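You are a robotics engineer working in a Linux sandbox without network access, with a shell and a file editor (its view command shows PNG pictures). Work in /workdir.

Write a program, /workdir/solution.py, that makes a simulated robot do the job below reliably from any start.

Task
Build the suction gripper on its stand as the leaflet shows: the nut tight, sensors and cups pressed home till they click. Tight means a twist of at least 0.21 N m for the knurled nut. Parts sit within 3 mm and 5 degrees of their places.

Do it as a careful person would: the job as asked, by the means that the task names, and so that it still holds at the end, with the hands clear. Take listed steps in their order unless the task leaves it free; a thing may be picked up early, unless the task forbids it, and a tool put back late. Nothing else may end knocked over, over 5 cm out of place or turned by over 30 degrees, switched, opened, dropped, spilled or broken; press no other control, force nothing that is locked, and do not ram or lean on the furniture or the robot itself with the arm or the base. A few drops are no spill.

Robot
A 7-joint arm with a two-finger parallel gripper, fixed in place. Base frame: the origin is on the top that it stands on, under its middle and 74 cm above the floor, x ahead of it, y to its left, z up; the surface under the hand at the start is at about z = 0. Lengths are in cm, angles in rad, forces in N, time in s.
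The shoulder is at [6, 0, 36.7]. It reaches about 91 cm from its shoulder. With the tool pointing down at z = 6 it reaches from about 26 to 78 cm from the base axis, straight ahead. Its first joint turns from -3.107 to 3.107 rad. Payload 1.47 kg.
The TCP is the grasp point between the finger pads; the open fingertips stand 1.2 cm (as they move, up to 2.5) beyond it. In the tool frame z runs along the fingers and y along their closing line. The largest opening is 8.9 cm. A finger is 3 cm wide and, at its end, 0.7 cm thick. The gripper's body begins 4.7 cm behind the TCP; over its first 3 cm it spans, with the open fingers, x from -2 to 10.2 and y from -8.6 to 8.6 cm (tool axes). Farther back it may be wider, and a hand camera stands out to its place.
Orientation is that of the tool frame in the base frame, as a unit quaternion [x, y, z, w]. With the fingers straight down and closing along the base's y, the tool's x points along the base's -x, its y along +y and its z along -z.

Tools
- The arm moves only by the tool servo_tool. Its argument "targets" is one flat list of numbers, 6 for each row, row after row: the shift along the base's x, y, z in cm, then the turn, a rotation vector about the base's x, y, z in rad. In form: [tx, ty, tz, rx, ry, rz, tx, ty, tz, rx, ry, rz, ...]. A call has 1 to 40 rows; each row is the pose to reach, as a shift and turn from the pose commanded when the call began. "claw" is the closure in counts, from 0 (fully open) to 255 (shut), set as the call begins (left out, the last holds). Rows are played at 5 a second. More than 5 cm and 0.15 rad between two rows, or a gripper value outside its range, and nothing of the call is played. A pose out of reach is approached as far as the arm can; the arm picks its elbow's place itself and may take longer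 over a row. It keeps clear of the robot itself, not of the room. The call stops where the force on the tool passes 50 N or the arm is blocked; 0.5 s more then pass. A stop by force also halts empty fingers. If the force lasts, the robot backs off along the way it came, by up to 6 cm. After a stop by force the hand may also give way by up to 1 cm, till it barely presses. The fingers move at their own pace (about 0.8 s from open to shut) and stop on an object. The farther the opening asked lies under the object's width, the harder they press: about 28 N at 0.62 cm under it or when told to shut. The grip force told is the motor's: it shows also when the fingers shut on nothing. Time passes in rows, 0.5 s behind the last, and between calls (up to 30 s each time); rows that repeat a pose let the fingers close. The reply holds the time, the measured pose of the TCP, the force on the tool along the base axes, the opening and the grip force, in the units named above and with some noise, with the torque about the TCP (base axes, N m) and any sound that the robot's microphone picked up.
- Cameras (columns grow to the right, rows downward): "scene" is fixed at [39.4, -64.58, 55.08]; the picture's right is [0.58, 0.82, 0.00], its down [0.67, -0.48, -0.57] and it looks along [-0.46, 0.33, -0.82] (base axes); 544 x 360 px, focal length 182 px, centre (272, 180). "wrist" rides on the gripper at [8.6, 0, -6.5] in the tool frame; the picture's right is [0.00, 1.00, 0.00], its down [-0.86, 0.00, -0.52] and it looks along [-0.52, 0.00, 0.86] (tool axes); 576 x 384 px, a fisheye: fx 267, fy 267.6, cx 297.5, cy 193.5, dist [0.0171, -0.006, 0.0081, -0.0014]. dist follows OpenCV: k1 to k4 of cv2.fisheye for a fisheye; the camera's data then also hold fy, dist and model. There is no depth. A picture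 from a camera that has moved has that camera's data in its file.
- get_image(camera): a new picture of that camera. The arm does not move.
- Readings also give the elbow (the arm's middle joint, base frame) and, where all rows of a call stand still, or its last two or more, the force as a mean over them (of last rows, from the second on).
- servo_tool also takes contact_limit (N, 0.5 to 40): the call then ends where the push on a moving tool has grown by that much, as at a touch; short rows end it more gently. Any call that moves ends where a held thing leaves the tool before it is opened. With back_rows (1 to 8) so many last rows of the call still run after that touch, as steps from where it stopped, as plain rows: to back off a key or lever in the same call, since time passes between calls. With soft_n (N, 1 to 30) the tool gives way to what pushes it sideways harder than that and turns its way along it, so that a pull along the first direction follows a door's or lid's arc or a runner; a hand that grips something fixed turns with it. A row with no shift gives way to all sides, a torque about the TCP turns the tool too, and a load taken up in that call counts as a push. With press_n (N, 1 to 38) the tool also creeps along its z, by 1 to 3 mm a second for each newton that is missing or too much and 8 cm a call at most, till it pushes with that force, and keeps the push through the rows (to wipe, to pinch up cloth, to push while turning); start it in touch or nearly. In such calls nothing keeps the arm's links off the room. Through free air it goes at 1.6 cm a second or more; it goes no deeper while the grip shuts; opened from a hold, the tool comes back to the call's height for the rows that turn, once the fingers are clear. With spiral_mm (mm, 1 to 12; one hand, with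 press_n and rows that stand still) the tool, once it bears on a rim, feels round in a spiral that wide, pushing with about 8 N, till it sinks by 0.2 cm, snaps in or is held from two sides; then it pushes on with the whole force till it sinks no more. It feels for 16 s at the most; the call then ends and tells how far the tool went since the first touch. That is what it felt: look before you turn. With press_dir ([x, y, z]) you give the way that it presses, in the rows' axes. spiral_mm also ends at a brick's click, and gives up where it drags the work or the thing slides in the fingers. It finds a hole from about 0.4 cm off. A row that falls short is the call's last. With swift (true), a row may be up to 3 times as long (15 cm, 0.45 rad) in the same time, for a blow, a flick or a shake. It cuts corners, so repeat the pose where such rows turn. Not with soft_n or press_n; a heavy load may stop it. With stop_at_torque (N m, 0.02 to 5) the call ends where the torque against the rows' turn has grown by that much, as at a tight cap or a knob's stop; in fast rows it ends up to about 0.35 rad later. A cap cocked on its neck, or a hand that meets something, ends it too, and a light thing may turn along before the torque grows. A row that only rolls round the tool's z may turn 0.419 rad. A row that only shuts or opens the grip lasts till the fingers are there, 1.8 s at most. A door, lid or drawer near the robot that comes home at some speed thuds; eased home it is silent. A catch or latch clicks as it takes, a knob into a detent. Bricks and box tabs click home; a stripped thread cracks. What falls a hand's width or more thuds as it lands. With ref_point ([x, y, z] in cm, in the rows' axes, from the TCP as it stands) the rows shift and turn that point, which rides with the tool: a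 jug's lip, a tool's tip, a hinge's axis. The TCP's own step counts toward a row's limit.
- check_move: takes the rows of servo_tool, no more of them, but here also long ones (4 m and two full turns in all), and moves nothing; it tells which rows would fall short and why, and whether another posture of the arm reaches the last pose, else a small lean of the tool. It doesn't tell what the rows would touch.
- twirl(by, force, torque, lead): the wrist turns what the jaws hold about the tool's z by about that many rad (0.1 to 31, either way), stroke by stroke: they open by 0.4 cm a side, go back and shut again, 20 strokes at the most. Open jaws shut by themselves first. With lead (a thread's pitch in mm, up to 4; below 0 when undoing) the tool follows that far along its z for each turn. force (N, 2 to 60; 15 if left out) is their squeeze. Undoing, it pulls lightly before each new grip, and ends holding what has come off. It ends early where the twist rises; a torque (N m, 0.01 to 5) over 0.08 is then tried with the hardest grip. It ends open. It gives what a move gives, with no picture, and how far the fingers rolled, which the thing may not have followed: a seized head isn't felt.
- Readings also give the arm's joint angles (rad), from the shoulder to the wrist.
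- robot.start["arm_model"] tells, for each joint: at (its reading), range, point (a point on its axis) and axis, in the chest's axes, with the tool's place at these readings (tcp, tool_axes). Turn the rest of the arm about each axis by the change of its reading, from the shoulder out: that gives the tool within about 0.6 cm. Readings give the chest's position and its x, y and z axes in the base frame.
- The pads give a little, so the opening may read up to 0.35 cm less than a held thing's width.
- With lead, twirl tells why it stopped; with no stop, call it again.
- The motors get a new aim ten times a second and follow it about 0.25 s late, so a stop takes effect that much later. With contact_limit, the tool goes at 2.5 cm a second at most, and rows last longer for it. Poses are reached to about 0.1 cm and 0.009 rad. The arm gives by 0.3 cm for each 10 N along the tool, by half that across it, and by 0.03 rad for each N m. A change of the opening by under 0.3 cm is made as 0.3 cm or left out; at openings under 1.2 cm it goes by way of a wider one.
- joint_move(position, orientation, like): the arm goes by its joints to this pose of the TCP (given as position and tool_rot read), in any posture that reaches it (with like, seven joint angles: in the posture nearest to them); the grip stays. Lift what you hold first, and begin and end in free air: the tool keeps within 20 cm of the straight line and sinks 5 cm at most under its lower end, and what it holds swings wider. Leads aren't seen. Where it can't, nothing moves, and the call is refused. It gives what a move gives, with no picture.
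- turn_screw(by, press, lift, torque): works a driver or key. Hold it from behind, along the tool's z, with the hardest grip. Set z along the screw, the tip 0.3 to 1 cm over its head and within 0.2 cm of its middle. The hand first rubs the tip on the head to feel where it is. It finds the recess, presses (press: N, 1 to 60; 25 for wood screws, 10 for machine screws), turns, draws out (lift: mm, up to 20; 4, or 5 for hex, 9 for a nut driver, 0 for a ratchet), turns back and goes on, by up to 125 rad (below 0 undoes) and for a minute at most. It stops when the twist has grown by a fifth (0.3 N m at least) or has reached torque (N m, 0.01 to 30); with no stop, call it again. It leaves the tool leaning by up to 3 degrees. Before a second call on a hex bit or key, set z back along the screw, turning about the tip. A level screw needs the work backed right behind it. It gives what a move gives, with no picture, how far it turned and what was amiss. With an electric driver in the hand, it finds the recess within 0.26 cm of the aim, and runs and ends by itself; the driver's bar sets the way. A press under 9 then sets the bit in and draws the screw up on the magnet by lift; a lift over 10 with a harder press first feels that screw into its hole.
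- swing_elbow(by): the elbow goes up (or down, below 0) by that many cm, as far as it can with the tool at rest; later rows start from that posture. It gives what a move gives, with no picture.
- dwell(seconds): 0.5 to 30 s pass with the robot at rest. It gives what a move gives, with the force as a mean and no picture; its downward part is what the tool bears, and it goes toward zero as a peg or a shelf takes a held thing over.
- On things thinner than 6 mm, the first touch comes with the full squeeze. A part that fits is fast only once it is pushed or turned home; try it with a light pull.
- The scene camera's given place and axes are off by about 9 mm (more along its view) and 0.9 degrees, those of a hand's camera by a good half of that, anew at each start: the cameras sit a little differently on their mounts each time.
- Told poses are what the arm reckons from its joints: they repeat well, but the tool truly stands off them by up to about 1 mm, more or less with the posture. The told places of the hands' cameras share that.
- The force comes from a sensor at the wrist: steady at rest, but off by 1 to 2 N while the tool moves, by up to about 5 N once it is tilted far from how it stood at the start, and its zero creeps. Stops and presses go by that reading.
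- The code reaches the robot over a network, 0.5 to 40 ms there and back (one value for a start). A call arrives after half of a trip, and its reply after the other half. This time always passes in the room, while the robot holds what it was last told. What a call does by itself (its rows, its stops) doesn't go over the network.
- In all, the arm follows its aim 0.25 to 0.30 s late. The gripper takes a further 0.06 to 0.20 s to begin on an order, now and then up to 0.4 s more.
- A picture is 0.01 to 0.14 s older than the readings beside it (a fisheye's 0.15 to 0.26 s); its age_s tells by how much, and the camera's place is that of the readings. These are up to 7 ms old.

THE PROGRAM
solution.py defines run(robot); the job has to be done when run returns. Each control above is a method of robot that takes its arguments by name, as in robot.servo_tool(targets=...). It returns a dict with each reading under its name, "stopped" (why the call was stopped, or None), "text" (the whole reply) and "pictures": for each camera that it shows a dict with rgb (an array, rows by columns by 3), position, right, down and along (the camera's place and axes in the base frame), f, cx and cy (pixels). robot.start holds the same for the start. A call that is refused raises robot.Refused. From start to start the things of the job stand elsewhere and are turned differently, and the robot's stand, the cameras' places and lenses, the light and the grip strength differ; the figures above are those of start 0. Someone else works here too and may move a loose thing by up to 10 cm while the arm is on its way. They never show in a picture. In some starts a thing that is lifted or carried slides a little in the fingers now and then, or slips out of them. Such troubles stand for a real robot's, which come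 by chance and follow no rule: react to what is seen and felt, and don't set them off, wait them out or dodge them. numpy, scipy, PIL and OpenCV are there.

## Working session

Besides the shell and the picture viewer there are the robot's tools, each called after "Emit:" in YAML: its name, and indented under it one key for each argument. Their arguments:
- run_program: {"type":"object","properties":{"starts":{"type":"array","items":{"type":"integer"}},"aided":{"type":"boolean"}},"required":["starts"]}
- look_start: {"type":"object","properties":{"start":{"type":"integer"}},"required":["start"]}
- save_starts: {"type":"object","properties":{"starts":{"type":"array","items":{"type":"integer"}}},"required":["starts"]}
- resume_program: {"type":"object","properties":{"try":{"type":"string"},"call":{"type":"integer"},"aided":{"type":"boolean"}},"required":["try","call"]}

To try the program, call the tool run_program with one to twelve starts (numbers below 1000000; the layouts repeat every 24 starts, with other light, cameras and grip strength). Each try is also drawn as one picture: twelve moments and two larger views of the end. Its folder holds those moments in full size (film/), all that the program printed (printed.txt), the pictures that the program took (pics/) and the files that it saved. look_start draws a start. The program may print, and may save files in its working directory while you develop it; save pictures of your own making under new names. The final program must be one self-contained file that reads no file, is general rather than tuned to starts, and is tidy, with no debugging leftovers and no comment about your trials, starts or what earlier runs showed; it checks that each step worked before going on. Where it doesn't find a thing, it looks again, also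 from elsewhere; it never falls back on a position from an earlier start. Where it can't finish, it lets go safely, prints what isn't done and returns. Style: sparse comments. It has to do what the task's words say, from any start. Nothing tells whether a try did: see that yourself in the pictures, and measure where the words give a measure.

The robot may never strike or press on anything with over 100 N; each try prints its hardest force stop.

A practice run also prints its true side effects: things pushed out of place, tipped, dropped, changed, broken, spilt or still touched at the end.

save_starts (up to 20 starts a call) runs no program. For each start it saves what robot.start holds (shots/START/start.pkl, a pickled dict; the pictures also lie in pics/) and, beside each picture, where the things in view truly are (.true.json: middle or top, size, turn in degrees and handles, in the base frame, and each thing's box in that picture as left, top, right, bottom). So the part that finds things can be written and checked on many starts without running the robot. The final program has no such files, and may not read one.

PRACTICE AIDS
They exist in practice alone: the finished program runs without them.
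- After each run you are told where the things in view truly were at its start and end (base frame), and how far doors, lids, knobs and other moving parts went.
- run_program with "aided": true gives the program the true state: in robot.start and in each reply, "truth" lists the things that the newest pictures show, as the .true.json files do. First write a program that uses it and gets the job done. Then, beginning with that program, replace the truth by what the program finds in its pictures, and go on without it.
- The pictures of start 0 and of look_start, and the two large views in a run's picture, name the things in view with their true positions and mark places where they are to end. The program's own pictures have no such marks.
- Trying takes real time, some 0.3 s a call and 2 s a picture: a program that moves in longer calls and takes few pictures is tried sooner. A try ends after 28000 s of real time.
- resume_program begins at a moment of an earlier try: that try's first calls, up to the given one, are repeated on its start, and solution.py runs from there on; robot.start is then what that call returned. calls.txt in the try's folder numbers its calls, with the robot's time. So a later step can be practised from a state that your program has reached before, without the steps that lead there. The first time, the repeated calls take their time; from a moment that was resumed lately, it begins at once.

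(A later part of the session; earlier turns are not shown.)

```bash
cd /workdir && cat src/10_geometry.py src/20_vision.py
```

```text
"""Builds the suction gripper on its stand. Lengths are in cm, angles in rad, poses are 4 x 4."""
import copy
import itertools
from dataclasses import dataclass, replace
from functools import cached_property, lru_cache

import cv2
import numpy as np
from scipy import ndimage
from scipy.spatial.transform import Rotation

X, Y, Z = np.eye(3)


# ---------------------------------------------------------------- geometry

def unit(v):
    return v / (np.linalg.norm(v, axis=-1, keepdims=True) + 1e-12)


def wrap(a):
    return (a + np.pi) % (2 * np.pi) - np.pi


def heading(v):
    return np.arctan2(v[1], v[0])


def angle(a, b):
    return np.arccos(np.clip(unit(a) @ unit(b), -1, 1))


def pose(at=(0, 0, 0), turn=(0, 0, 0)):
    T = np.eye(4)
    T[:3, :3] = cv2.Rodrigues(np.array(turn, float))[0]
    T[:3, 3] = at
    return T


def from_axes(at, x, z):
    z = unit(np.asarray(z, float))
    y = unit(np.cross(z, x))
    T = np.eye(4)
    T[:3] = np.column_stack([np.cross(y, z), y, z, at])
    return T


def inv(T):
    return np.linalg.inv(T)


def apply(T, P):
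    return np.asarray(P, float) @ T[:3, :3].T + T[:3, 3]


def shifted(T, d):
    return pose(d) @ T


def turn_between(A, B):
    return Rotation.from_matrix(B[:3, :3] @ A[:3, :3].T).as_rotvec()


def ring(r, z=0.0, n=24, at=(0, 0)):
    a = (np.arange(n) + 0.5) * 2 * np.pi / n
    return np.column_stack([at[0] + r * np.cos(a), at[1] + r * np.sin(a), np.full(n, z)])


# ---------------------------------------------------------------- shapes

STEEL, DARK, RED, BRASS, WHITE, SLATE, AMBER = range(7)
# The mix of R, G and B in which each material stands out; steel can be lighter or darker than its ground.
CONTRAST = np.array([[0.6, 0.4, 0], [-0.33, -0.33, -0.34], [1, -0.5, -0.5], [0.5, 0.5, -1], [0.6, 0.4, 0],
                     [0, -0.3, -0.7], [0.4, 0.35, -0.75]])
# Materials in the same group differ little from each other.
GROUP = np.array([STEEL, DARK, RED, BRASS, STEEL, DARK, AMBER, -1])


def box(material, x, y, z):
    lo, hi = np.array([sorted(x), sorted(y), sorted(z)]).T
    return [[*(lo + hi) / 2, *(hi - lo) / 2, 0, 0, material]]


def lathe(material, *profile, at=(0, 0)):
    return [[*at, (z0 + z1) / 2, (r0 + r1) / 2, (r0 + r1) / 2, (z1 - z0) / 2, 1, (r1 - r0) / (z1 - z0), material]
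            for (r0, z0), (r1, z1) in zip(profile, profile[1:]) if z1 > z0]


def disc(material, r, z0, z1, at=(0, 0)):
    return lathe(material, (r, z0), (r, z1), at=at)


class Shape:
    """Boxes and upright cones, with round marks (x, y, z, radius, material) that face up, or down at z = 0."""

    def __init__(self, solids, marks=(), pitch=0.5):
        s = np.array(solids, float)
        self.mid, self.half, self.round, self.slope = s[:, :3], s[:, 3:6], s[:, 6] > 0, s[:, 7]
        self.material = s[:, 8].astype(int)
        self.marks, self.pitch = marks, pitch
        reach = self.half + np.outer(abs(self.slope) * self.half[:, 2], [1, 1, 0])
        self.lo, self.hi = (self.mid - reach).min(0), (self.mid + reach).max(0)
        self.centre = (self.lo + self.hi) / 2

    def distances(self, P):
        (x, y, z), (w, d, h) = P.T[..., None] - self.mid.T[:, None], self.half.T
        a, b, c = abs(x) - w, abs(y) - d, abs(z) - h
        if self.round.any():
            a = np.where(self.round, np.sqrt(x * x + y * y) - w - self.slope * np.clip(z, -h, h), a)
            b = np.where(self.round, -99, b)
        outside = np.sqrt(np.maximum(a, 0) ** 2 + np.maximum(b, 0) ** 2 + np.maximum(c, 0) ** 2)
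        return outside + np.minimum(np.maximum(np.maximum(a, b), c), 0)

    @lru_cache(256)
    def shells(self):
        """Points all over the surface of each solid."""
        out = []
        for mid, half, is_round, slope in zip(self.mid, self.half, self.round, self.slope):
            step = max(0.4, min(half.min(), 1.5), half.max() / 8)
            ticks = [np.linspace(-h, h, int(np.ceil(2 * h / step)) + 1) for h in half]
            if is_round:
                out.append(np.vstack([mid + ring(half[0] + slope * z, z, 12) for z in ticks[2]]))
            else:
                P = np.stack(np.meshgrid(*ticks), -1).reshape(-1, 3)
                out.append(mid + P[(abs(P) > half - 1e-6).any(1)])
        return out

    @cached_property
    def skin(self):
        return np.vstack(self.shells())

    @lru_cache(64)
    def creases(self):
        """Points on the sharp edges: rows of point, both faces' normals and material."""
        rows = []
        for mid, half, is_round, slope, material in zip(self.mid, self.half, self.round, self.slope, self.material):
            if is_round:
                for s in (-1, 1):
                    r = half[0] + s * slope * half[2]
                    for n in ring(1, n=max(12, int(2 * np.pi * r / self.pitch))):
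                        rows.append([*(mid + r * n + s * half[2] * Z), *(s * Z), *unit(n - slope * Z), material])
                continue
            for k, s, t in itertools.product(range(3), (-1, 1), (-1, 1)):
                along, a, b = np.roll(np.eye(3), -k, 0)
                n = max(1, int(2 * half[k] / self.pitch))
                for u in (np.arange(n) + 0.5) * 2 / n - 1:
                    rows.append([*(mid + half * (u * along + s * a + t * b)), *(s * a), *(t * b), material])
        return np.array(rows)

    def contour(self, eye):
        """Outline as seen from eye: points, tangents, outward directions, materials, and which are marks."""
        c = self.creases()
        P, a, b = c[:, :3], c[:, 3:6], c[:, 6:9]
        keep = ((eye - P) * a).sum(1) * ((eye - P) * b).sum(1) < 0
        rows = [np.column_stack([P, np.cross(a, b), a + b, c[:, 9], np.zeros(len(c))])[keep]]
        for i in np.flatnonzero(self.round):
            e, r, h, slope = eye - self.mid[i], self.half[i, 0], self.half[i, 2], self.slope[i]
            k = (r + slope * e[2]) / (np.hypot(e[0], e[1]) + 1e-9)
            count = max(1, int(2 * np.hypot(h, h * slope) / self.pitch))
            for side in (-1, 1) if abs(k) < 1 else ():
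                t = heading(e) + side * np.arccos(k)
                n = np.array([np.cos(t), np.sin(t), 0])
                rows += [[*(self.mid[i] + (r + slope * z) * n + z * Z), *(Z + slope * n), *(n - slope * Z),
                          self.material[i], 0] for z in ((np.arange(count) + 0.5) * 2 / count - 1) * h]
        for x, y, z, r, material in self.marks:
            if unit(eye - (x, y, z))[2] * (1 if z else -1) > 0.4:
                rows += [[*((x, y, z) + r * n), -n[1], n[0], 0, *n, material, 1] for n in ring(1, n=12)]
        rows = np.vstack(rows)
        P, tangent = rows[:, :3], unit(rows[:, 3:6])
        out = unit(np.cross(tangent, eye - P))
        out *= np.sign((out * rows[:, 6:9]).sum(1))[:, None]
        return P, tangent, out, rows[:, 9].astype(int), rows[:, 10] > 0


def h_frame(material, thick):
    return (box(material, (-4.32, 4.32), (-1.79, 1.79), (0, thick))
            + box(material, (4.32, 6.68), (-5.48, 5.48), (0, thick))
            + box(material, (-6.68, -4.32), (-5.48, 5.48), (0, thick)))


CORNERS = [(x, y) for x in (-5.5, 5.5) for y in (-4.2, 4.2)]
GROMMETS = [(-5.5, 0), (5.5, 0)]
BLOCK_TOP = 6.2
HOLDER_TOP = 1.6
SHAPES = {
    'stand': Shape(box(SLATE, (-5.97, 5.97), (-4.49, 4.49), (0, 1)) + box(SLATE, (-8.18, 8.18), (-1.2, 1.2), (0, 0.5))
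                   + disc(DARK, 2.45, 1, 3) + disc(STEEL, 3.6, 3, 3.7)
                   + box(STEEL, (-2.98, 2.98), (-1.88, 1.88), (3.7, BLOCK_TOP))
                   + box(STEEL, (-1.9, 1.9), (-3.1, -1.88), (4.3, 5.4)) + disc(STEEL, 0.4, BLOCK_TOP, 10.75),
                   [(x, 0, 0.8, 0.47, WHITE) for x in (-7.15, 7.15)]),
    'holder': Shape(box(DARK, (-10, 10), (-7.5, 7.5), (0, 0.4)) + box(WHITE, (-10, 10), (-7.5, 7.5), (0.4, HOLDER_TOP)),
                    pitch=1.0),
    'leaflet': Shape(box(WHITE, (-21, 21), (0, 29.7), (-0.3, 0)), pitch=1.5),
    'carrier': Shape(h_frame(STEEL, 1.0) + disc(STEEL, 1.1, 1.0, 2.4),
                     [(x, y, z, 0.44, DARK) for x, y in CORNERS for z in (0, 1)] + [(0, 0, z, 0.46, DARK) for z in (0, 2.4)]),
    'guide': Shape(h_frame(RED, 0.8) + sum((disc(DARK, 1.05, 0.8, 1.03, at) for at in GROMMETS), []),
                   [(x, y, z, 0.47, DARK) for x, y in CORNERS + [(0, 0)] for z in (0, 0.8)]
                   + [(x, y, 0, 0.62, DARK) for x, y in GROMMETS]),
    'stem': Shape(disc(STEEL, 0.39, 0, 0.93) + disc(BRASS, 0.78, 0.93, 2.32) + disc(STEEL, 0.39, 2.32, 5.5)
                  + disc(STEEL, 0.27, 5.5, 6.28), pitch=0.2),
    'sensor': Shape(disc(STEEL, 0.58, 0, 1.2) + disc(STEEL, 0.93, 1.2, 1.45) + disc(AMBER, 0.69, 1.45, 3.93),
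                    [(0, 0, 3.96, 0.38, STEEL)], pitch=0.2),
    'cup': Shape(lathe(DARK, (0.83, 0), (0.83, 1.0), (1.16, 1.32), (0.82, 1.68), (1.29, 2.13), (1.29, 2.19)),
                 [(0, 0, 2.1, 0.2, DARK)], pitch=0.2),
    'nut': Shape(disc(STEEL, 0.8, 0, 0.5) + disc(STEEL, 1.36, 0.5, 1.52),
                 [(0, 0, 1.52, 0.42, DARK), (0, 0, 0, 0.47, DARK)], pitch=0.2),
    'plinth': Shape(box(DARK, (-14.5, 14), (-9, 22), (7.3, 10)) + disc(DARK, 10, 0, 7.3)
                    + disc(WHITE, 7, 10, 45, (6, 0)) + disc(DARK, 4, 10, 90, (-11, 17))),
    'wall': Shape(box(WHITE, (0, 20), (-200, 200), (-10, 200))),
}


def tip_depth(width):
    """How far the fingertips stand beyond the TCP; they move on an arc."""
    return np.sqrt(5.5 ** 2 - (width / 2 - 0.9) ** 2) - 3.0


@lru_cache(256)
def hand_shape(width, with_camera=True):
    g, tip = width / 2, tip_depth(width)
    solids = (box(DARK, (-2, 3.8), (-5.3, 5.3), (-7.7, -6.5)) + box(WHITE, (-3.8, 3.8), (-5.3, 5.3), (-16, -7.7))
              + box(WHITE, (-5, 5), (-5, 5), (-30, -16))
              + box(DARK, (-6.6, -3.8), (-2.5, 2.5), (-16, -9)) + box(DARK, (3.8, 8), (-0.9, 0.9), (-15, -9)))
    for s in (-1, 1):
        for outer, back, front in ((0.7, 1.9, 0), (1.3, 4.2, 1.9), (2.0, 5.6, 4.2), (3.3, 6.5, 5.6),
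                                   (min(5.0, 8.7 - g), 10, 6.5)):
            solids += box(DARK, (-1.52, 1.52), (s * g, s * (g + outer)), (tip - back, tip - front))
    if with_camera:
        solids += box(DARK, (7, 10.3), (-1.9, 1.9), (-10.5, -5.3)) + box(DARK, (7, 11.9), (-1.9, 1.9), (-10.5, -7))
    return Shape(solids)


class Body:
    def __init__(self, kind, T, shape=None):
        self.kind, self.T, self.shape = kind, T, shape or SHAPES[kind]
        self.score, self.seen = 0.0, 0

    @property
    def centre(self):
        return apply(self.T, self.shape.centre)

    @property
    def axis(self):
        return self.T[:3, 2]

    def near(self, P, within):
        """Indices of the points that may lie within that distance, and their distances to each solid."""
        q = (P - self.T[:3, 3]) @ self.T[:3, :3]
        x, y, z = (abs(q - self.shape.centre) < self.shape.hi - self.shape.centre + within).T
        i = np.flatnonzero(x & y & z)
        return i, self.shape.distances(q[i]) if len(i) else np.zeros((0, 1))

    def gap(self, P, within=2.5):
        return self.near(P, max(within, 0))[1].min(initial=within)


# ---------------------------------------------------------------- pictures

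TABLE_BLUE = np.array([70, 100, 145])
SOLID, BLACK, SCARLET, ORANGE, YELLOW, LIGHT, EDGE, HOLE = range(8)


def ramp(v, zero, one):
    return np.clip((v - zero) / (one - zero), 0, 1)


def white_balance(picture):
    """The gains that bring the table top to its standard colour."""
    rgb = cv2.blur(np.asarray(picture['rgb'], np.float32), (5, 5)).reshape(-1, 3)
    rgb = rgb[rgb[:, 2] > 50]
    blueness = rgb[:, 2] / (rgb[:, 0] + 1)
    return (TABLE_BLUE / np.median(rgb[blueness > 0.85 * np.percentile(blueness, 95)], 0)).astype(np.float32)


class View:
    """A picture, with the tool's pose and the hand's opening when it was taken."""

    def __init__(self, picture, tool, width, mount, gains):
        self.data, self.tool = picture, tool
        self.rgb = np.asarray(picture['rgb'], np.float32) * gains
        self.told = from_axes(picture['position'], picture['right'], picture['along'])
        self.T = self.told @ mount
        self.hand = Body('hand', tool, hand_shape(round(width, 1), False))

    @cached_property
    def tones(self):
        """How well each pixel fits each tone, from 0 to 1; SOLID is all that is not table."""
        r, g, b = cv2.split(cv2.GaussianBlur(self.rgb, (0, 0), 0.7))
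        level, warmth, hue = (r + g + b) / 3, (r - b) / (r + b + 10), (g - b) / np.maximum(r - b, 1)
        solid, warm = ramp(warmth, -0.26, -0.14), ramp(warmth, 0.14, 0.26)
        return [solid, ramp(warmth, -0.3, -0.2) * ramp(level, 55, 38), warm * ramp(hue, 0.22, 0.12),
                warm * ramp(hue, 0.1, 0.2) * ramp(hue, 0.58, 0.48), warm * ramp(hue, 0.48, 0.58),
                solid * (1 - warm) * ramp(level, 60, 95), ramp(np.hypot(*np.gradient(level)) / np.sqrt(level + 10), 0.1, 0.8),
                ramp(level / (cv2.blur(level, (15, 15)) + 1), 0.9, 0.6)]

    @cached_property
    def grain(self):
        smooth = cv2.blur(self.rgb[100:-100, 100:-100], (1, 3))
        return np.median(np.linalg.norm(smooth[:, 2:] - smooth[:, :-2], axis=2)) / 1.7

    def unhidden(self, bodies):
        """1 where the picture shows neither the hand nor what stands tall of these bodies."""
        mask = np.ones(self.rgb.shape[:2], np.float32)
        for body in [self.hand, *bodies]:
            for P in body.shape.shells():
                P = apply(body.T, P)
                if P[:, 2].max() > 2.5:
                    uv = self.project(P)[(P - self.eye) @ self.T[:3, 2] > 0.5]
                    if len(uv) > 2:
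                        cv2.fillConvexPoly(mask, cv2.convexHull(uv.round().astype(np.int32)), 0)
        return cv2.erode(mask, np.ones((5, 5)))

    @property
    def eye(self):
        return self.T[:3, 3]

    def project(self, P, T=None):
        T, c = self.T if T is None else T, self.data
        q = (P - T[:3, 3]) @ T[:3, :3]
        r = np.hypot(q[..., 0], q[..., 1]) + 1e-9
        if c.get('model') == 'fisheye':
            t = np.arctan2(r, q[..., 2])
            k, t2 = c['dist'], np.minimum(t * t, 2.0)
            scale = t * (1 + t2 * (k[0] + t2 * (k[1] + t2 * (k[2] + t2 * k[3])))) / r
        else:
            scale = 1 / np.maximum(q[..., 2], 1e-3)
        return np.stack([c['cx'] + c['f'] * scale * q[..., 0], c['cy'] + c.get('fy', c['f']) * scale * q[..., 1]], -1)

    def inside(self, uv, border=4):
        c, (h, w) = self.data, self.rgb.shape[:2]
        u, v = uv[..., 0], uv[..., 1]
        ok = (u > border) & (u < w - 1 - border) & (v > border) & (v < h - 1 - border)
        if c.get('model') == 'fisheye':
            ok &= np.hypot(u - c['cx'], v - c['cy']) < 1.07 * c['f'] - border
        return ok

    def shows(self, point):
        ray = self.eye + np.outer(np.arange(4, 14, 0.5), unit(point - self.eye))
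        return self.inside(self.project(point), 12) and self.hand.gap(ray) > 0

    def sample(self, image, uv):
        return cv2.remap(image, uv.astype(np.float32), None, cv2.INTER_LINEAR)

    def outline(self, body, others):
        """The visible outline of a body: points in its frame, picture normals, materials, and which are faint."""
        P, tangent, out, material, is_mark = body.shape.contour(apply(inv(body.T), self.eye))
        W = apply(body.T, P)
        uv = self.project(W)
        i = np.flatnonzero(self.inside(uv, 6))
        lift = np.where(is_mark[i, None], np.where(P[i, 2:] > 0, 0.14, -0.14) * Z, 0.05 * out[i])
        start = apply(body.T, P[i] + lift)
        ray = unit(start - self.eye)
        distance = np.linalg.norm(start - self.eye, axis=1)[:, None]
        steps = np.hstack([np.minimum(np.arange(4, 14, 0.6) - distance, -1),
                           np.maximum(np.sinh(np.linspace(-2.9, 2.4, 60)) * 1.6, 2 - distance)])
        line = (start[:, None] + steps[..., None] * ray[:, None]).reshape(-1, 3)
        met, own = np.full(steps.shape, -1), np.zeros(steps.shape, bool)
        for other in [self.hand] + [b for b in others if b is not body] + [body]:
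            margin = 0 if other is body else 0.2 if other is self.hand else 0.03
            j, d = other.near(line, margin + 0.01)
            within = d.min(1) < margin
            met.flat[j[within]] = other.shape.material[d.argmin(1)[within]]
            own.flat[j[within]] = other is body or other is self.hand
        first = np.arange(len(i)), (met >= 0).argmax(1)
        faint = (GROUP[met[first]] == GROUP[material[i]]) & ~is_mark[i]
        keep = ((met[first] < 0) | (steps[first] > 0.01)) & ~(faint & own[first]) & (W[i, 2] > -0.3)
        i, faint = i[keep], faint[keep] | (is_mark[i] & (material[i] == DARK) & (body.shape.material == DARK).all())[keep]
        along = unit(self.project(apply(body.T, P[i] + 0.02 * tangent[i])) - uv[i])
        normal = along[:, ::-1] * (1, -1)
        normal *= np.sign(((self.project(apply(body.T, P[i] + 0.02 * out[i])) - uv[i]) * normal).sum(1))[:, None]
        return P[i], normal, material[i], faint

    def find_edges(self, uv, normal, material, faint, span):
        """The likeliest edge across each outline point: its offset in px and its strength."""
        s = np.arange(-2 * span - 3, 2 * span + 4) / 2
        along = normal[:, ::-1] * (1, -1)
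        colour = sum(self.sample(self.rgb, (uv + k * along)[:, None] + s[:, None] * normal[:, None])
                     for k in (-1, 0, 1)) / 3
        drop = colour[:, :-4] - colour[:, 4:]
        step = (drop * CONTRAST[material][:, None]).sum(2)
        either = faint | (material == STEEL)
        step[either] = np.linalg.norm(drop[either], axis=2) / 1.7
        s = s[2:-2]
        peak = (step[:, 1:-1] >= step[:, :-2]) & (step[:, 1:-1] >= step[:, 2:])
        weighed = np.sqrt(np.maximum(step[:, 1:-1], 0)) * peak * np.exp(-0.5 * (s[1:-1] / (0.8 * span)) ** 2)
        k, n = weighed.argmax(1) + 1, np.arange(len(uv))
        a, b, c = step[n, k - 1], step[n, k], step[n, k + 1]
        offset = s[k] + 0.25 * np.clip((a - c) / np.minimum(a - 2 * b + c, -1e-6), -1, 1)
        return offset, np.where(weighed.max(1) > 0, b, 0)


def solve(residuals, spread, weights, scale, start=None):
    """Robust Gauss-Newton; spread is the prior deviation of each unknown from zero."""
    spread = np.asarray(spread, float)
    x = np.zeros(len(spread)) if start is None else np.array(start, float)
    free = np.flatnonzero(spread > 0)
    r = residuals(x)
    J = np.column_stack([(residuals(x + 1e-4 * np.eye(len(x))[k]) - r) / 1e-4 for k in free])
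    prior, dx = np.diag(spread[free] ** -2.0), np.zeros(len(free))
    for _ in range(5):
        w = weights / (1 + ((r + J @ dx) / scale) ** 2) ** 2
        dx = -np.linalg.solve(J.T @ (w[:, None] * J) + prior, J.T @ (w * r) + prior @ x[free])
    x[free] += dx
    return x


class Match:
    """The edges that a view shows along a body's outline."""

    def __init__(self, view, body, others):
        self.view, self.body, self.bias = view, body, 0.0
        self.P, self.normal, self.material, self.faint = view.outline(body, others)
        self.vote = np.where(self.faint, 0.5, 1)

    def search(self, span):
        uv = self.view.project(apply(self.body.T, self.P))
        self.offset, strength = self.view.find_edges(uv + self.bias * self.normal, self.normal, self.material,
                                                     self.faint, span)
        self.found = uv + self.offset[:, None] * self.normal
        self.weight = self.vote * np.clip((strength - 1 - 1.6 * self.view.grain) / np.where(self.faint, 6, 15), 0, 1)

    def misses(self, T, camera=None):
        return ((self.view.project(apply(T, self.P), camera) - self.found) * self.normal).sum(1)

    def again(self, view, body):
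        """The same edges, as they were found, in a later view of a held part."""
        later = copy.copy(self)
        later.view, later.body, later.bias, later.vote = view, body, self.offset[:, None], self.weight + 0.01
        return later


def matches(bodies, views, others):
    found = [Match(view, body, others) for body in bodies for view in views]
    return [m for m in found if len(m.P) >= 6]


def nudged(T, x, about, axes=np.eye(3)):
    """T after a shift x[:3] and a turn x[3:] about a point, both in the given axes."""
    return pose(about + axes @ x[:3], axes @ x[3:]) @ pose(-about) @ T


def support(found):
    """The share of the outline that lies on an edge of the right kind."""
    for m in found:
        m.search(2)
    hits = sum((m.weight / (1 + (m.offset / 0.8) ** 4)).sum() for m in found)
    return hits / sum(m.vote.sum() for m in found) if found else 0.0


def fit(body, views, others, spread, spans=(6, 4, 3, 2, 2), axes=np.eye(3), about=None, like=None):
    """Moves the body onto the edges in the views, as far as spread (3 shifts, 3 turns) allows."""
    T0, x, found = body.T, np.zeros(6), []
    about = body.centre if about is None else about
    for k, span in enumerate(spans):
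        if k in (0, len(spans) - 2):
            found = [like.again(view, body) for view in views] if like else matches([body], views, others)
        if not found:
            break
        for m in found:
            m.search(span)
        x = solve(lambda x: np.concatenate([m.misses(nudged(T0, x, about, axes)) for m in found]), spread,
                  np.concatenate([m.weight for m in found]), span / 2, x)
        body.T = nudged(T0, x, about, axes)
    body.score, body.seen = support(found), sum(len(m.P) for m in found)
    return body


def calibrate(bodies, views, others, mount, spans=(8, 6, 4, 3, 2, 2)):
    """Fits the camera's true seat on the hand together with bodies that lie on the table."""
    x = np.r_[mount[:3, 3], turn_between(np.eye(4), mount), np.zeros(6 * len(bodies))]
    spread = np.r_[[0.6] * 3, [0.012] * 3, [2, 2, 0.02, 0, 0, 0.2] * len(bodies)]
    starts = [(b.T, b.centre) for b in bodies]

    def place(x):
        return {b: nudged(T, x[6 * k + 6:6 * k + 12], about) for k, (b, (T, about)) in enumerate(zip(bodies, starts))}

    def residuals(x):
        T, seat = place(x), pose(x[:3], x[3:6])
        return np.concatenate([m.misses(T[m.body], m.view.told @ seat) for m in found])

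    for k, span in enumerate(spans):
        if k in (0, len(spans) - 3):
            found = matches(bodies, views, others)
        for m in found:
            m.search(span)
        x = solve(residuals, spread, np.concatenate([m.weight for m in found]), span / 2, x)
        mount = pose(x[:3], x[3:6])
        for view in views:
            view.T = view.told @ mount
        for body, T in place(x).items():
            body.T = T
    return mount
```

```bash
cd /workdir && cat src/50_arm.py src/60_plan.py
```

```text
# ---------------------------------------------------------------- the arm

SHOULDER = np.array([6, 0, 36.7])
CAMERA = np.array([8.6, 0, -6.5])
OPEN = 8.89
CRUISE = 7.0
HIGH_CRUISE = 16.0


class Mishap(Exception):
    """A step did not go as planned; where is the place to look at first."""

    def __init__(self, text, where=None):
        super().__init__(text)
        self.where = where


def pitched(at, turn, pitch=0.0):
    """The tool pointing down with its camera toward the heading turn, then swung toward that side by pitch."""
    return pose(at, turn * Z) @ pose(turn=-pitch * Y) @ pose(turn=np.pi * X)


def azimuth(point):
    return heading(point[:3] - SHOULDER)


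def apart(A, B):
    return np.linalg.norm((A - B)[:3, 3]) + 10 * np.linalg.norm(turn_between(A, B))


class Chain:
    """The arm's kinematics, with the elbow kept up."""

    def __init__(self, start):
        model, axes = start['arm_model'], np.array(start['chest axes'])
        chest = from_axes(start['chest position'], axes[0], axes[2])
        self.at, self.range = np.array(model['at']), np.array(model['range'])
        self.points, self.axes = apply(chest, model['point']), unit(np.array(model['axis']) @ chest[:3, :3].T)
        self.home = chest @ from_axes(model['tcp'], model['tool_axes'][0], model['tool_axes'][2])
        self.barred = []

    def forward(self, q):
        T, points, axes = np.eye(4), [], []
        for point, axis, turn in zip(self.points, self.axes, q - self.at):
            points.append(apply(T, point))
            axes.append(T[:3, :3] @ axis)
            step = pose(turn=turn * axis)
            step[:3, 3] = point - step[:3, :3] @ point
            T = T @ step
        return T @ self.home, np.array(points), np.array(axes)

    def links(self, q):
        """Points along the forearm and the wrist."""
        tool, points, _ = self.forward(q)
        return np.vstack([np.linspace(points[3], points[4], 5), apply(tool, -24 * Z)])

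    def inverse(self, goal, seed=None):
        """Joint angles for a pose, or None where it is out of easy reach or like one that the hand could not get to."""
        wrist = apply(goal, -24.7 * Z)
        if not 14 < np.linalg.norm(wrist - SHOULDER) < 72 or any(apart(goal, T) < 3 for T in self.barred):
            return None
        if seed is None:
            a = azimuth(wrist)
            found = [self.inverse(goal, [a, 0.3, 0, 1.9, 0, bend, wrap(a - heading(goal[:3, 0]))]) for bend in (0.9, -0.5)]
            return min((q for q in found if q is not None), key=lambda q: abs(q[4]), default=None)
        q, free = np.array(seed, float), [0, 1, 3, 4, 5, 6]
        for _ in range(25):
            tool, points, axes = self.forward(q)
            error = np.r_[goal[:3, 3] - tool[:3, 3], 30 * cv2.Rodrigues(goal[:3, :3] @ tool[:3, :3].T)[0].ravel()]
            if np.linalg.norm(error) < 0.1:
                q[6] = wrap(q[6])
                inside = (q > self.range[:, 0]).all() and (q < self.range[:, 1]).all()
                easy = abs(q[6]) < 2.6 and abs(q[4]) < 2.0 and np.linalg.norm(points[4] - SHOULDER) < 63.8
                return q if inside and easy else None
            J = np.vstack([np.cross(axes, tool[:3, 3] - points).T, 30 * axes.T])[:, free]
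            step = np.linalg.solve(J.T @ J + 2 * np.eye(6), J.T @ error)
            q[free] += step * min(1, 0.5 / abs(step).max())
        return None


class Arm:
    """Moves the hand and keeps track of what it holds."""

    def __init__(self, robot, world):
        self.robot, self.world, self.chain = robot, world, Chain(robot.start)
        self.mount, self.gains = np.eye(4), white_balance(robot.start['pictures']['wrist'])
        self.held = self.hold = None
        self.clicks, self.cruise = 0, CRUISE
        self.note(robot.start)

    def note(self, reply):
        self.tool = pose(reply['position'], Rotation.from_quat(reply['tool_rot']).as_rotvec())
        self.width, self.q = reply['width'], np.array(reply['joint angles'])
        self.force, self.stopped = np.array(reply['ft_force']), reply['stopped']
        self.clicks += any(line.startswith('heard') and ('snap' in line or 'click' in line)
                           for line in reply['text'].splitlines())
        debug_reply(self, reply)  # DEBUG
        if self.held:
            self.held.T = self.tool @ self.hold
            if self.width < 0.4 or 'left the tool' in (self.stopped or ''):
                part, self.held = self.held, None
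                raise Mishap(f'the {part.kind} slipped out', part.centre)

    def look(self):
        return View(self.robot.get_image(camera='wrist')['pictures']['wrist'], self.tool, self.width, self.mount,
                    self.gains)

    def shift(self, by, turn=(0, 0, 0), step=3.0, rest=0, **options):
        count = int(np.ceil(max(np.linalg.norm(by) / step, np.linalg.norm(turn) / 0.12, 1)))
        count = min(count, 40 - rest)
        rows = np.outer(np.minimum(np.arange(1, count + rest + 1) / count, 1), np.r_[by, turn])
        self.note(self.robot.servo_tool(targets=rows.ravel().tolist(), **options))

    def line(self, goal, **options):
        self.shift(goal[:3, 3] - self.tool[:3, 3], turn_between(self.tool, goal), **options)

    def off(self, goal):
        return apart(self.tool, goal)

    def set_width(self, width):
        self.shift(0 * Z, claw=int(np.clip(round((OPEN - width) / OPEN * 255), 0, 255)))

    def gap(self, tool, q=None, width=None):
        load = self.held and Body(self.held.kind, tool @ self.hold)
        links = () if q is None else self.chain.links(q)
        return self.world.clearance(tool, width or self.width, links, load, [self.held])

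    def lowest(self, tool):
        points = hand_shape(round(self.width, 1)).skin
        if self.held:
            points = np.vstack([points, apply(self.hold, self.held.shape.skin)])
        return apply(tool, points)[:, 2].min()

    def raised(self, tool, q, level):
        """The pose lifted till its lowest point is at a level, and moved toward easy reach where need be."""
        rise = level - self.lowest(tool)
        if rise < 0.2:
            return tool, q
        out = (tool[:3, 3] - SHOULDER) * (1, 1, 0)
        for slide in (0, 3, 6, 10):
            T = shifted(tool, rise * Z + unit(out) * slide * np.sign(45 - np.linalg.norm(out)))
            found = self.chain.inverse(T, q)
            if found is not None:
                return T, found
        return tool, q

    def route(self, goal, q):
        """The lowest clear way: up, across by the joints, and down."""
        routes = []
        for level in (0, 9, 12, 16, 20, 25, 30)[4 * (self.cruise > CRUISE):]:
            (a, qa), (b, qb) = self.raised(self.tool, self.q, level), self.raised(goal, q, level)
            count = int(abs(qb - qa) @ (30, 30, 20, 20, 10, 10, 5)) + 2
            gaps = [self.gap(shifted(T, f * (U - T)[:3, 3])) + 1 for T, U in ((self.tool, a), (goal, b))
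                    for f in (0.25, 0.5, 0.75) if T is not U]
            for between in np.linspace(qa, qb, count)[1:-1]:
                T = self.chain.forward(between)[0]
                gaps.append(min(self.gap(T, between), self.lowest(T) - self.cruise + 2.5))
                if gaps[-1] < 0.3:
                    break
            routes.append((min(gaps, default=2.5), a, b, qb))
            if routes[-1][0] > 1.5:
                break
        best = max(routes, key=lambda r: r[0])
        if best[0] < 0.3:
            self.chain.barred.append(goal)
            raise Mishap('there is no clear way')
        return best[1:]

    def travel(self, goal):
        q = self.chain.inverse(goal)
        if q is None:
            raise Mishap('a place is out of reach')
        a, b, qb = self.route(goal, q)
        if self.off(a) > 0.3:
            self.line(a)
        self.swing(qb)
        if self.off(b) < 2 or self.change_posture(goal, q):
            self.line(goal, rest=2)
        say('   posture', (self.q - q).round(2), q.round(2)) if abs(self.q - q).max() > 0.3 else 0  # DEBUG
        if self.off(goal) > 0.6:
            self.chain.barred.append(goal)
            raise Mishap('the arm did not get there')

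    def swing(self, q):
        """Leads the tool along the path that an even turning of the joints would give it."""
        def path(count):
            return [self.chain.forward(between)[0] for between in np.linspace(self.q, q, count + 1)]

        poses = path(20)
        pace = max(max(np.linalg.norm((A - B)[:3, 3]) / 3.8, np.linalg.norm(turn_between(A, B)) / 0.125)
                   for A, B in zip(poses, poses[1:]))
        poses = path(int(20 * pace) + 1)[1:]
        for leg in (poses[k:k + 22] for k in range(0, len(poses), 22)):
            rows = [np.r_[(T - self.tool)[:3, 3], turn_between(self.tool, T)] for T in leg]
            self.note(self.robot.servo_tool(targets=np.ravel(rows).tolist()))
            if 'force' in (self.stopped or ''):
                raise Mishap('the hand has met something', self.tool[:3, 3])
            if self.off(leg[-1]) > 1.2:
                return
        elbow, wanted = (self.chain.forward(angles)[1][3] for angles in (self.q, q))
        if np.linalg.norm(elbow - wanted) > 5:
            was, t = self.tool, self.robot.t  # DEBUG
            self.note(self.robot.swing_elbow(by=10))
            say('   elbow', (elbow - wanted).round(1), (self.chain.forward(self.q)[1][3] - wanted).round(1), round(self.off(was), 2), round(self.robot.t - t, 1))  # DEBUG

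    def change_posture(self, goal, q):
        """Lets the arm find its own way to a place high above the goal; tells whether it did."""
        say('   change posture', self.q.round(2), q.round(2), fmt(self.tool), fmt(goal))  # DEBUG
        self.line(self.raised(self.tool, self.q, 28)[0])
        goal, q = self.raised(goal, q, 28)
        try:
            if min(self.lowest(self.tool), self.lowest(goal)) > 22:
                self.note(self.robot.joint_move(position=goal[:3, 3].tolist(), like=q.tolist(),
                                                orientation=Rotation.from_matrix(goal[:3, :3]).as_quat().tolist()))
        except self.robot.Refused:
            return False
        return self.off(goal) < 2

    def creep(self, goal, limit=4.0, step=0.5):
        """Goes straight to a pose till it is held up twice at one place; tells how far short of it the hand ends."""
        short = np.inf
        for _ in range(5):
            self.line(goal, step=step, contact_limit=limit)
            before, short = short, np.linalg.norm(goal[:3, 3] - self.tool[:3, 3])
            if not self.stopped or self.off(goal) < 0.35 or short > before - 0.12:
                break
        return short

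    def look_at(self, point, distance, turn=0.0, pitches=(0.35, 0.0, 0.7)):
        """A list of one picture of a point, from that far and turned about as asked; empty where it can't."""
        ray = np.array([-np.sin(0.35), 0, np.cos(0.35)])
        for back, aside, pitch in itertools.product((0, 5), (0, 0.7, -0.7, 1.4, -1.4, 2.2, -2.2), pitches):
            T = pitched(point, azimuth(point) + turn + aside, pitch) @ pose(-CAMERA - (distance + back) * ray)
            q = self.chain.inverse(T)
            if q is not None and q[3] < 3 and self.gap(T, q) > 2 and self.lowest(T) > self.cruise:
                try:
                    self.travel(T)
                    return [self.look()]
                except Mishap:
                    say('   look_at', sys.exc_info()[1])  # DEBUG
                    continue
        return []


# ---------------------------------------------------------------- grasps

# Where each part may be held: the point, its width there, how far the fingertips reach past it, and the cost.
GRIPS = {'stem': [((0, 0, 4.4), 0.78, 1.1, 0), ((0, 0, 1.62), 1.56, 0.7, 0.6)],
         'sensor': [((0, 0, 3.0), 1.38, 0.9, 0), ((0, 0, 2.3), 1.38, 0.75, 0.3)],
         'cup': [((0, 0, 1.65), 2.58, 1.4, 0), ((0, 0, 1.2), 2.58, 1.0, 0.3), ((0, 0, 1.9), 2.58, 0.7, 0.4)],
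         'nut': [((0, 0, 1.0), 2.72, 0.7, 0), ((0, 0, 0.75), 2.72, 0.7, 0.3), ((0, 0, 1.2), 2.72, 0.45, 0.6)]}
for frame_kind, top, under in (('carrier', 0.7, 0.3), ('guide', 0.6, 0.2)):
    GRIPS[frame_kind] = [((x, y, z), 2.36 if x else 3.58, top - 0.12, bool(x))
                         for x, y in [(0, 0)] + CORNERS for z in (top, under)]
# The lean and the drop from which each part still settles upright.
STEADY = {'stem': (0, 0.1), 'sensor': (0, 0.15), 'cup': (0.3, 0.4), 'nut': (0.3, 0.4)}

SLIMMEST = {'stem': 0.78, 'sensor': 1.38, 'cup': 1.7, 'nut': 1.52}


@dataclass
class Grasp:
    tool: np.ndarray
    width: float
    point: np.ndarray
    cost: float
    neat: bool = True
    opening: float = 0.0
    way: list = None
    place: np.ndarray = None


def lean_in_hand(tool, part):
    """The angle by which the part's axis leans from the tool's back toward its camera."""
    return np.arctan2(part.axis @ tool[:3, 0], -part.axis @ tool[:3, 2])


def pinched(part, tool, width):
    """The width of all that would come between the pads."""
    P = apply(inv(tool) @ part.T, part.shape.skin)
    between = (abs(P[:, 0]) < 1.65) & (P[:, 2] < tip_depth(width) + 0.1)
    return width if part.kind in FRAMES else max(width, 2 * abs(P[between, 1]).max(initial=0))


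def pinches(part):
    """The grips of a part, each with the lines along which the fingers may close, and whether it keeps its pose."""
    level = unit(np.cross(Z, part.axis if 0.1 < tilt(part) < 3.04 else part.centre - SHOULDER))
    turns = np.arange(24) * np.pi / 12
    across = Rotation.from_rotvec(np.outer(turns, part.axis)).apply(unit(level - (level @ part.axis) * part.axis))
    for point, *grip in GRIPS[part.kind]:
        if part.kind in FRAMES:
            yield point, *grip, [y for y in np.outer((1, -1), part.T[:3, int(point[0] == 0)]) if abs(y[2]) < 0.7], True
        else:
            yield point, *grip, [y for y in across if abs(y[2]) < 0.3], True
    if part.kind not in FRAMES and np.sin(tilt(part)) > 0.3:
        lines, spare = Rotation.from_rotvec(np.outer(turns, Z)).apply(level), max(part.shape.centre[2] - 1.1, 0)
        for z in {0, spare, -spare}:
            yield part.shape.centre + z * Z, SLIMMEST[part.kind], 0.9, 1 + 0.3 * abs(z), lines, False


class Planner:
    def __init__(self, world, chain):
        self.world, self.chain = world, chain

    def grasps(self, part, straight=False):
        """All ways to hold a part, or those along its axis, that keep the fingertips off what it rests on."""
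        floor = apply(part.T, part.shape.skin)[:, 2].min()
        for local, width, depth, cost, lines, neat in list(pinches(part))[:1 if straight else None]:
            point = apply(part.T, local)
            for y in lines:
                down = unit(y[2] * y - Z)
                turns = [] if straight else [t / 10 for t in range(-7, 13) if t or tilt(part) > 0.1]
                downs = [np.cos(t) * down + np.sin(t) * np.cross(y, down) for t in turns]
                for z in downs + [-part.axis] * bool(tilt(part) < 0.7 and neat):
                    x = np.cross(y, z)
                    turned = abs(wrap(heading(x) - azimuth(point)))
                    effort = (cost + 2 * abs(y[2]) + angle(z, -Z) * (1 + 0.7 * abs(np.sin(turned))) + 0.15 * turned
                              + 2 * abs(np.sin(2 * angle(y, part.axis))) * (not neat))
                    lower = (0, 0.3, 0.6, 0.9, 1.2) + (-0.6, -0.9, -1.2) * (part.kind in FRAMES)
                    for aside in lower if abs(x[2]) > 0.15 else (0, 0.45, -0.45, 0.9, -0.9):
                        room = point[2] - floor - 0.12 - (1.52 - aside) * abs(x[2]) - abs(y[2]) * (width / 2 + 1.4)
                        past = min(depth, room / -z[2])
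                        if past > (0.4 if straight else 0.17 if width < 1 and neat else 0.27):
                            at = point + np.copysign(1, x[2]) * aside * x + (past - tip_depth(width)) * z
                            hold = min(past / min(depth, 0.8), (1.52 - abs(aside)) / 0.8, 1)
                            yield Grasp(from_axes(at, x, z), width, point, effort + 2 * (1 - hold) + 0.4 * abs(aside), neat)

    def ways(self, tool, rise):
        """Ways from a pose up to free air: straight, or first out from under something."""
        yield 0, [tool, shifted(tool, rise * Z)]
        if tool[2, 2] > -0.95:
            yield 0.3, [tool] + [shifted(tool, d) for d in (0.4 * Z, -6 * tool[:3, 2], rise * Z - 6 * tool[:3, 2])]
        out = azimuth(tool[:, 3]) + np.pi * (np.linalg.norm((tool[:3, 3] - SHOULDER)[:2]) > 45)
        for length, lift, turn in itertools.product((4, 9), (2.8, 0.8), (0, 0.8, -0.8, 1.6, -1.6, 3.1)):
            side = length * np.array([np.cos(out + turn), np.sin(out + turn), 0])
            yield 0.5, [tool] + [shifted(tool, d) for d in (lift * Z, lift * Z + side, rise * Z + side)]

    def free_way(self, part, tool, opening, width, threaded):
        """A way along which the open hand and the hand with the part both pass, with its cost; or None."""
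        world, hold, skin = self.world, inv(tool) @ part.T, apply(part.T, part.shape.skin)

        def open_gap(T):
            grazes = Body('hand', T, hand_shape(round(opening, 1))).gap(skin, 0.15) < 0.15
            return 0 if grazes else world.clearance(T, opening, skip=[part])

        @lru_cache(None)
        def passing(*at):
            T = shifted(tool, np.array(at) - tool[:3, 3])
            gap = open_gap(T)
            return gap and min(gap, world.clearance(T, width, (), Body(part.kind, T @ hold), [part, *threaded]) + 0.2)

        gap = open_gap(tool)
        q = self.chain.inverse(tool) if gap >= 0.25 else None
        if q is None or world.clearance(tool, width, self.chain.links(q), skip=[part]) < 0.2:
            return None
        for cost, way in self.ways(tool, max(CRUISE + 0.3 - min(skin[:, 2].min(), tool[2, 3] - 2.5), 5)):
            least = gap
            for a, b in zip(way, way[1:]):
                for at in np.linspace(a[:3, 3], b[:3, 3], int(np.linalg.norm((b - a)[:3, 3])) + 2)[1:]:
                    least = min(least, passing(*at)) if least >= 0.25 else 0
            if least >= 0.25 and all(self.chain.inverse(T, q) is not None for T in way[1:]):
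                return cost + 2 * max(0.85 - least, 0) + 0.5 * max(abs(q[6]) - 1.8, 0) + 0.4 * abs(q[4]), way
            if threaded:
                break
        return None

    def cheapest(self, part, options):
        """The best of some costed grasps, each with the pitch at which to set the part down (None to keep it)."""
        best, places, feasible, skin = None, {}, 0, apply(part.T, part.shape.skin)
        threaded = [b for b in self.world.things if b is not part and b.kind != 'holder'
                    and min(b.gap(skin), part.gap(apply(b.T, b.shape.skin))) < -0.25]
        for cost, grasp, pitch in sorted(options, key=lambda option: option[0]):
            if best and (cost > best.cost - 0.05 or feasible > 40):
                break
            width = pinched(part, grasp.tool, grasp.width)
            cost += 1.5 * (width > grasp.width + 0.1)
            for more, slack in ((0, 1.5), (0.5, 0.8)):
                found = width + slack < OPEN and self.free_way(part, grasp.tool, width + slack, grasp.width, threaded)
                if found and (not best or cost + more + found[0] < best.cost):
                    place = None if pitch is None else self.place(part, grasp, pitch, places)
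                    if pitch is None or place is not None:
                        best = replace(grasp, cost=cost + more + found[0], opening=width + slack, way=found[1], place=place)
                if found:
                    feasible += 1
                    break
        return best

    def set_down(self, part, hold, width, at, turn, pitch):
        """The tool's pose that brings a held part's middle over a point of the table, and the part's drop from it."""
        tool = pitched(0 * Z, turn, pitch)
        low = apply(tool @ hold, part.shape.skin)[:, 2].min()
        skin = hand_shape(round(width, 1)).skin
        drop = max(0, low - (apply(tool, skin)[:, 2] - np.where(skin[:, 2] > -3, 0.12, 0.8)).min())
        return shifted(tool, at - (*apply(tool @ hold, part.shape.centre)[:2], low - drop)), drop

    def place(self, part, grasp, pitch, cache):
        """Where in the open to set a part down, so that the hand gets away and can go on with it later."""
        hold, tool = inv(grasp.tool) @ part.T, pitched(0 * Z, 0, pitch)
        hand, skin = Body('hand', tool, hand_shape(round(grasp.width + 1.4, 1))), apply(tool @ hold, part.shape.skin)
        if min(hand.gap(skin - z * Z) for z in range(8)) < 0.1:
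            return None
        if 'spots' not in cache:
            cache['spots'] = self.world.free_spots(part)
        for at, turn in itertools.product(cache['spots'], (0, 0.6, -0.6, 1.57, -1.57)):
            tool = self.set_down(part, hold, grasp.width, at, azimuth(at) + turn, pitch)[0]
            q, laid = self.chain.inverse(tool), Body(part.kind, tool @ hold)
            if (q is None or self.chain.inverse(shifted(tool, 7.5 * Z), q) is None
                    or self.world.clearance(tool, grasp.width + 1.5, self.chain.links(q), laid, [part]) < 0.45):
                continue
            key = (*at, round(heading(laid.axis) / 0.3))
            if 1 < tilt(laid) < 2.1 and key not in cache:
                was, part.T = part.T, settled(laid)
                cache[key], part.T = self.aside(part, True), was
            if cache.get(key, True):
                return tool
        return None

    def direct(self, part):
        """A grasp along the part's axis, from which it can be mounted."""
        return self.cheapest(part, [(g.cost, g, None) for g in self.grasps(part, True)])

    def aside(self, part, upright_only=False):
        """A grasp and a place that bring the part into the open, and as near to upright as one move can."""
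        grasps, now = list(self.grasps(part)), tilt(part)
        steady, fall = STEADY.get(part.kind, (0, 0.25))
        on_side = ((np.pi / 2,), 0.1) if part.kind in FRAMES else ((1.6, 1.8), 0.9)
        aims = [({0, steady}, fall)] + [on_side] * bool(now > 2.2) + [((now,), 0.4)] * bool(now > 0.3)
        for leans, most in aims[:1 if upright_only else None]:
            options = []
            for g, lean in itertools.product(grasps, {s * lean for lean in leans for s in (1, -1)}):
                pitch = wrap(lean_in_hand(g.tool, part) + lean) if g.neat else np.arcsin(g.tool[2, 0])
                if -0.95 < pitch < 1.25 and (g.neat or lean == now):
                    drop = self.set_down(part, inv(g.tool) @ part.T, g.width, 0 * Z, 0, pitch)[1]
                    if drop < most:
                        options.append((g.cost + max(0.7 * pitch, -pitch) + 3 * drop + 4 * abs(lean), g, pitch))
            best = self.cheapest(part, options)
            if best:
                return best
        return None

    def over(self, part, hold, seat, hover):
        """The tool's pose with the held part in its seat, to be reached from a height above."""
        if part.kind in FRAMES:
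            turns = (0, np.pi)
        else:
            seat = pose(seat[:3, 3])
            now = heading((seat @ inv(hold))[:3, 0])
            turns = heading(self.world.stand.T[:3, 0]) - now + np.array([0, 0.5, -0.5, 1.1, -1.1, 1.57, -1.57, 2.2, -2.2, 3.14])
        options = []
        for turn in turns:
            tool = seat @ pose(turn=turn * Z) @ inv(hold)
            q = self.chain.inverse(tool)
            if q is not None and self.chain.inverse(shifted(tool, hover * Z), q) is not None:
                gap = self.world.clearance(shifted(tool, 0.5 * Z), GRIPS[part.kind][0][1] + 1.2, self.chain.links(q))
                options.append((0.1 * len(options) + max(abs(q[6]) - 1.5, 0) + 3 * max(0.5 - gap, 0), tool))
        if not options:
            raise Mishap(f'the seat of the {part.kind} is out of reach')
        return min(options, key=lambda option: option[0])[1]
```

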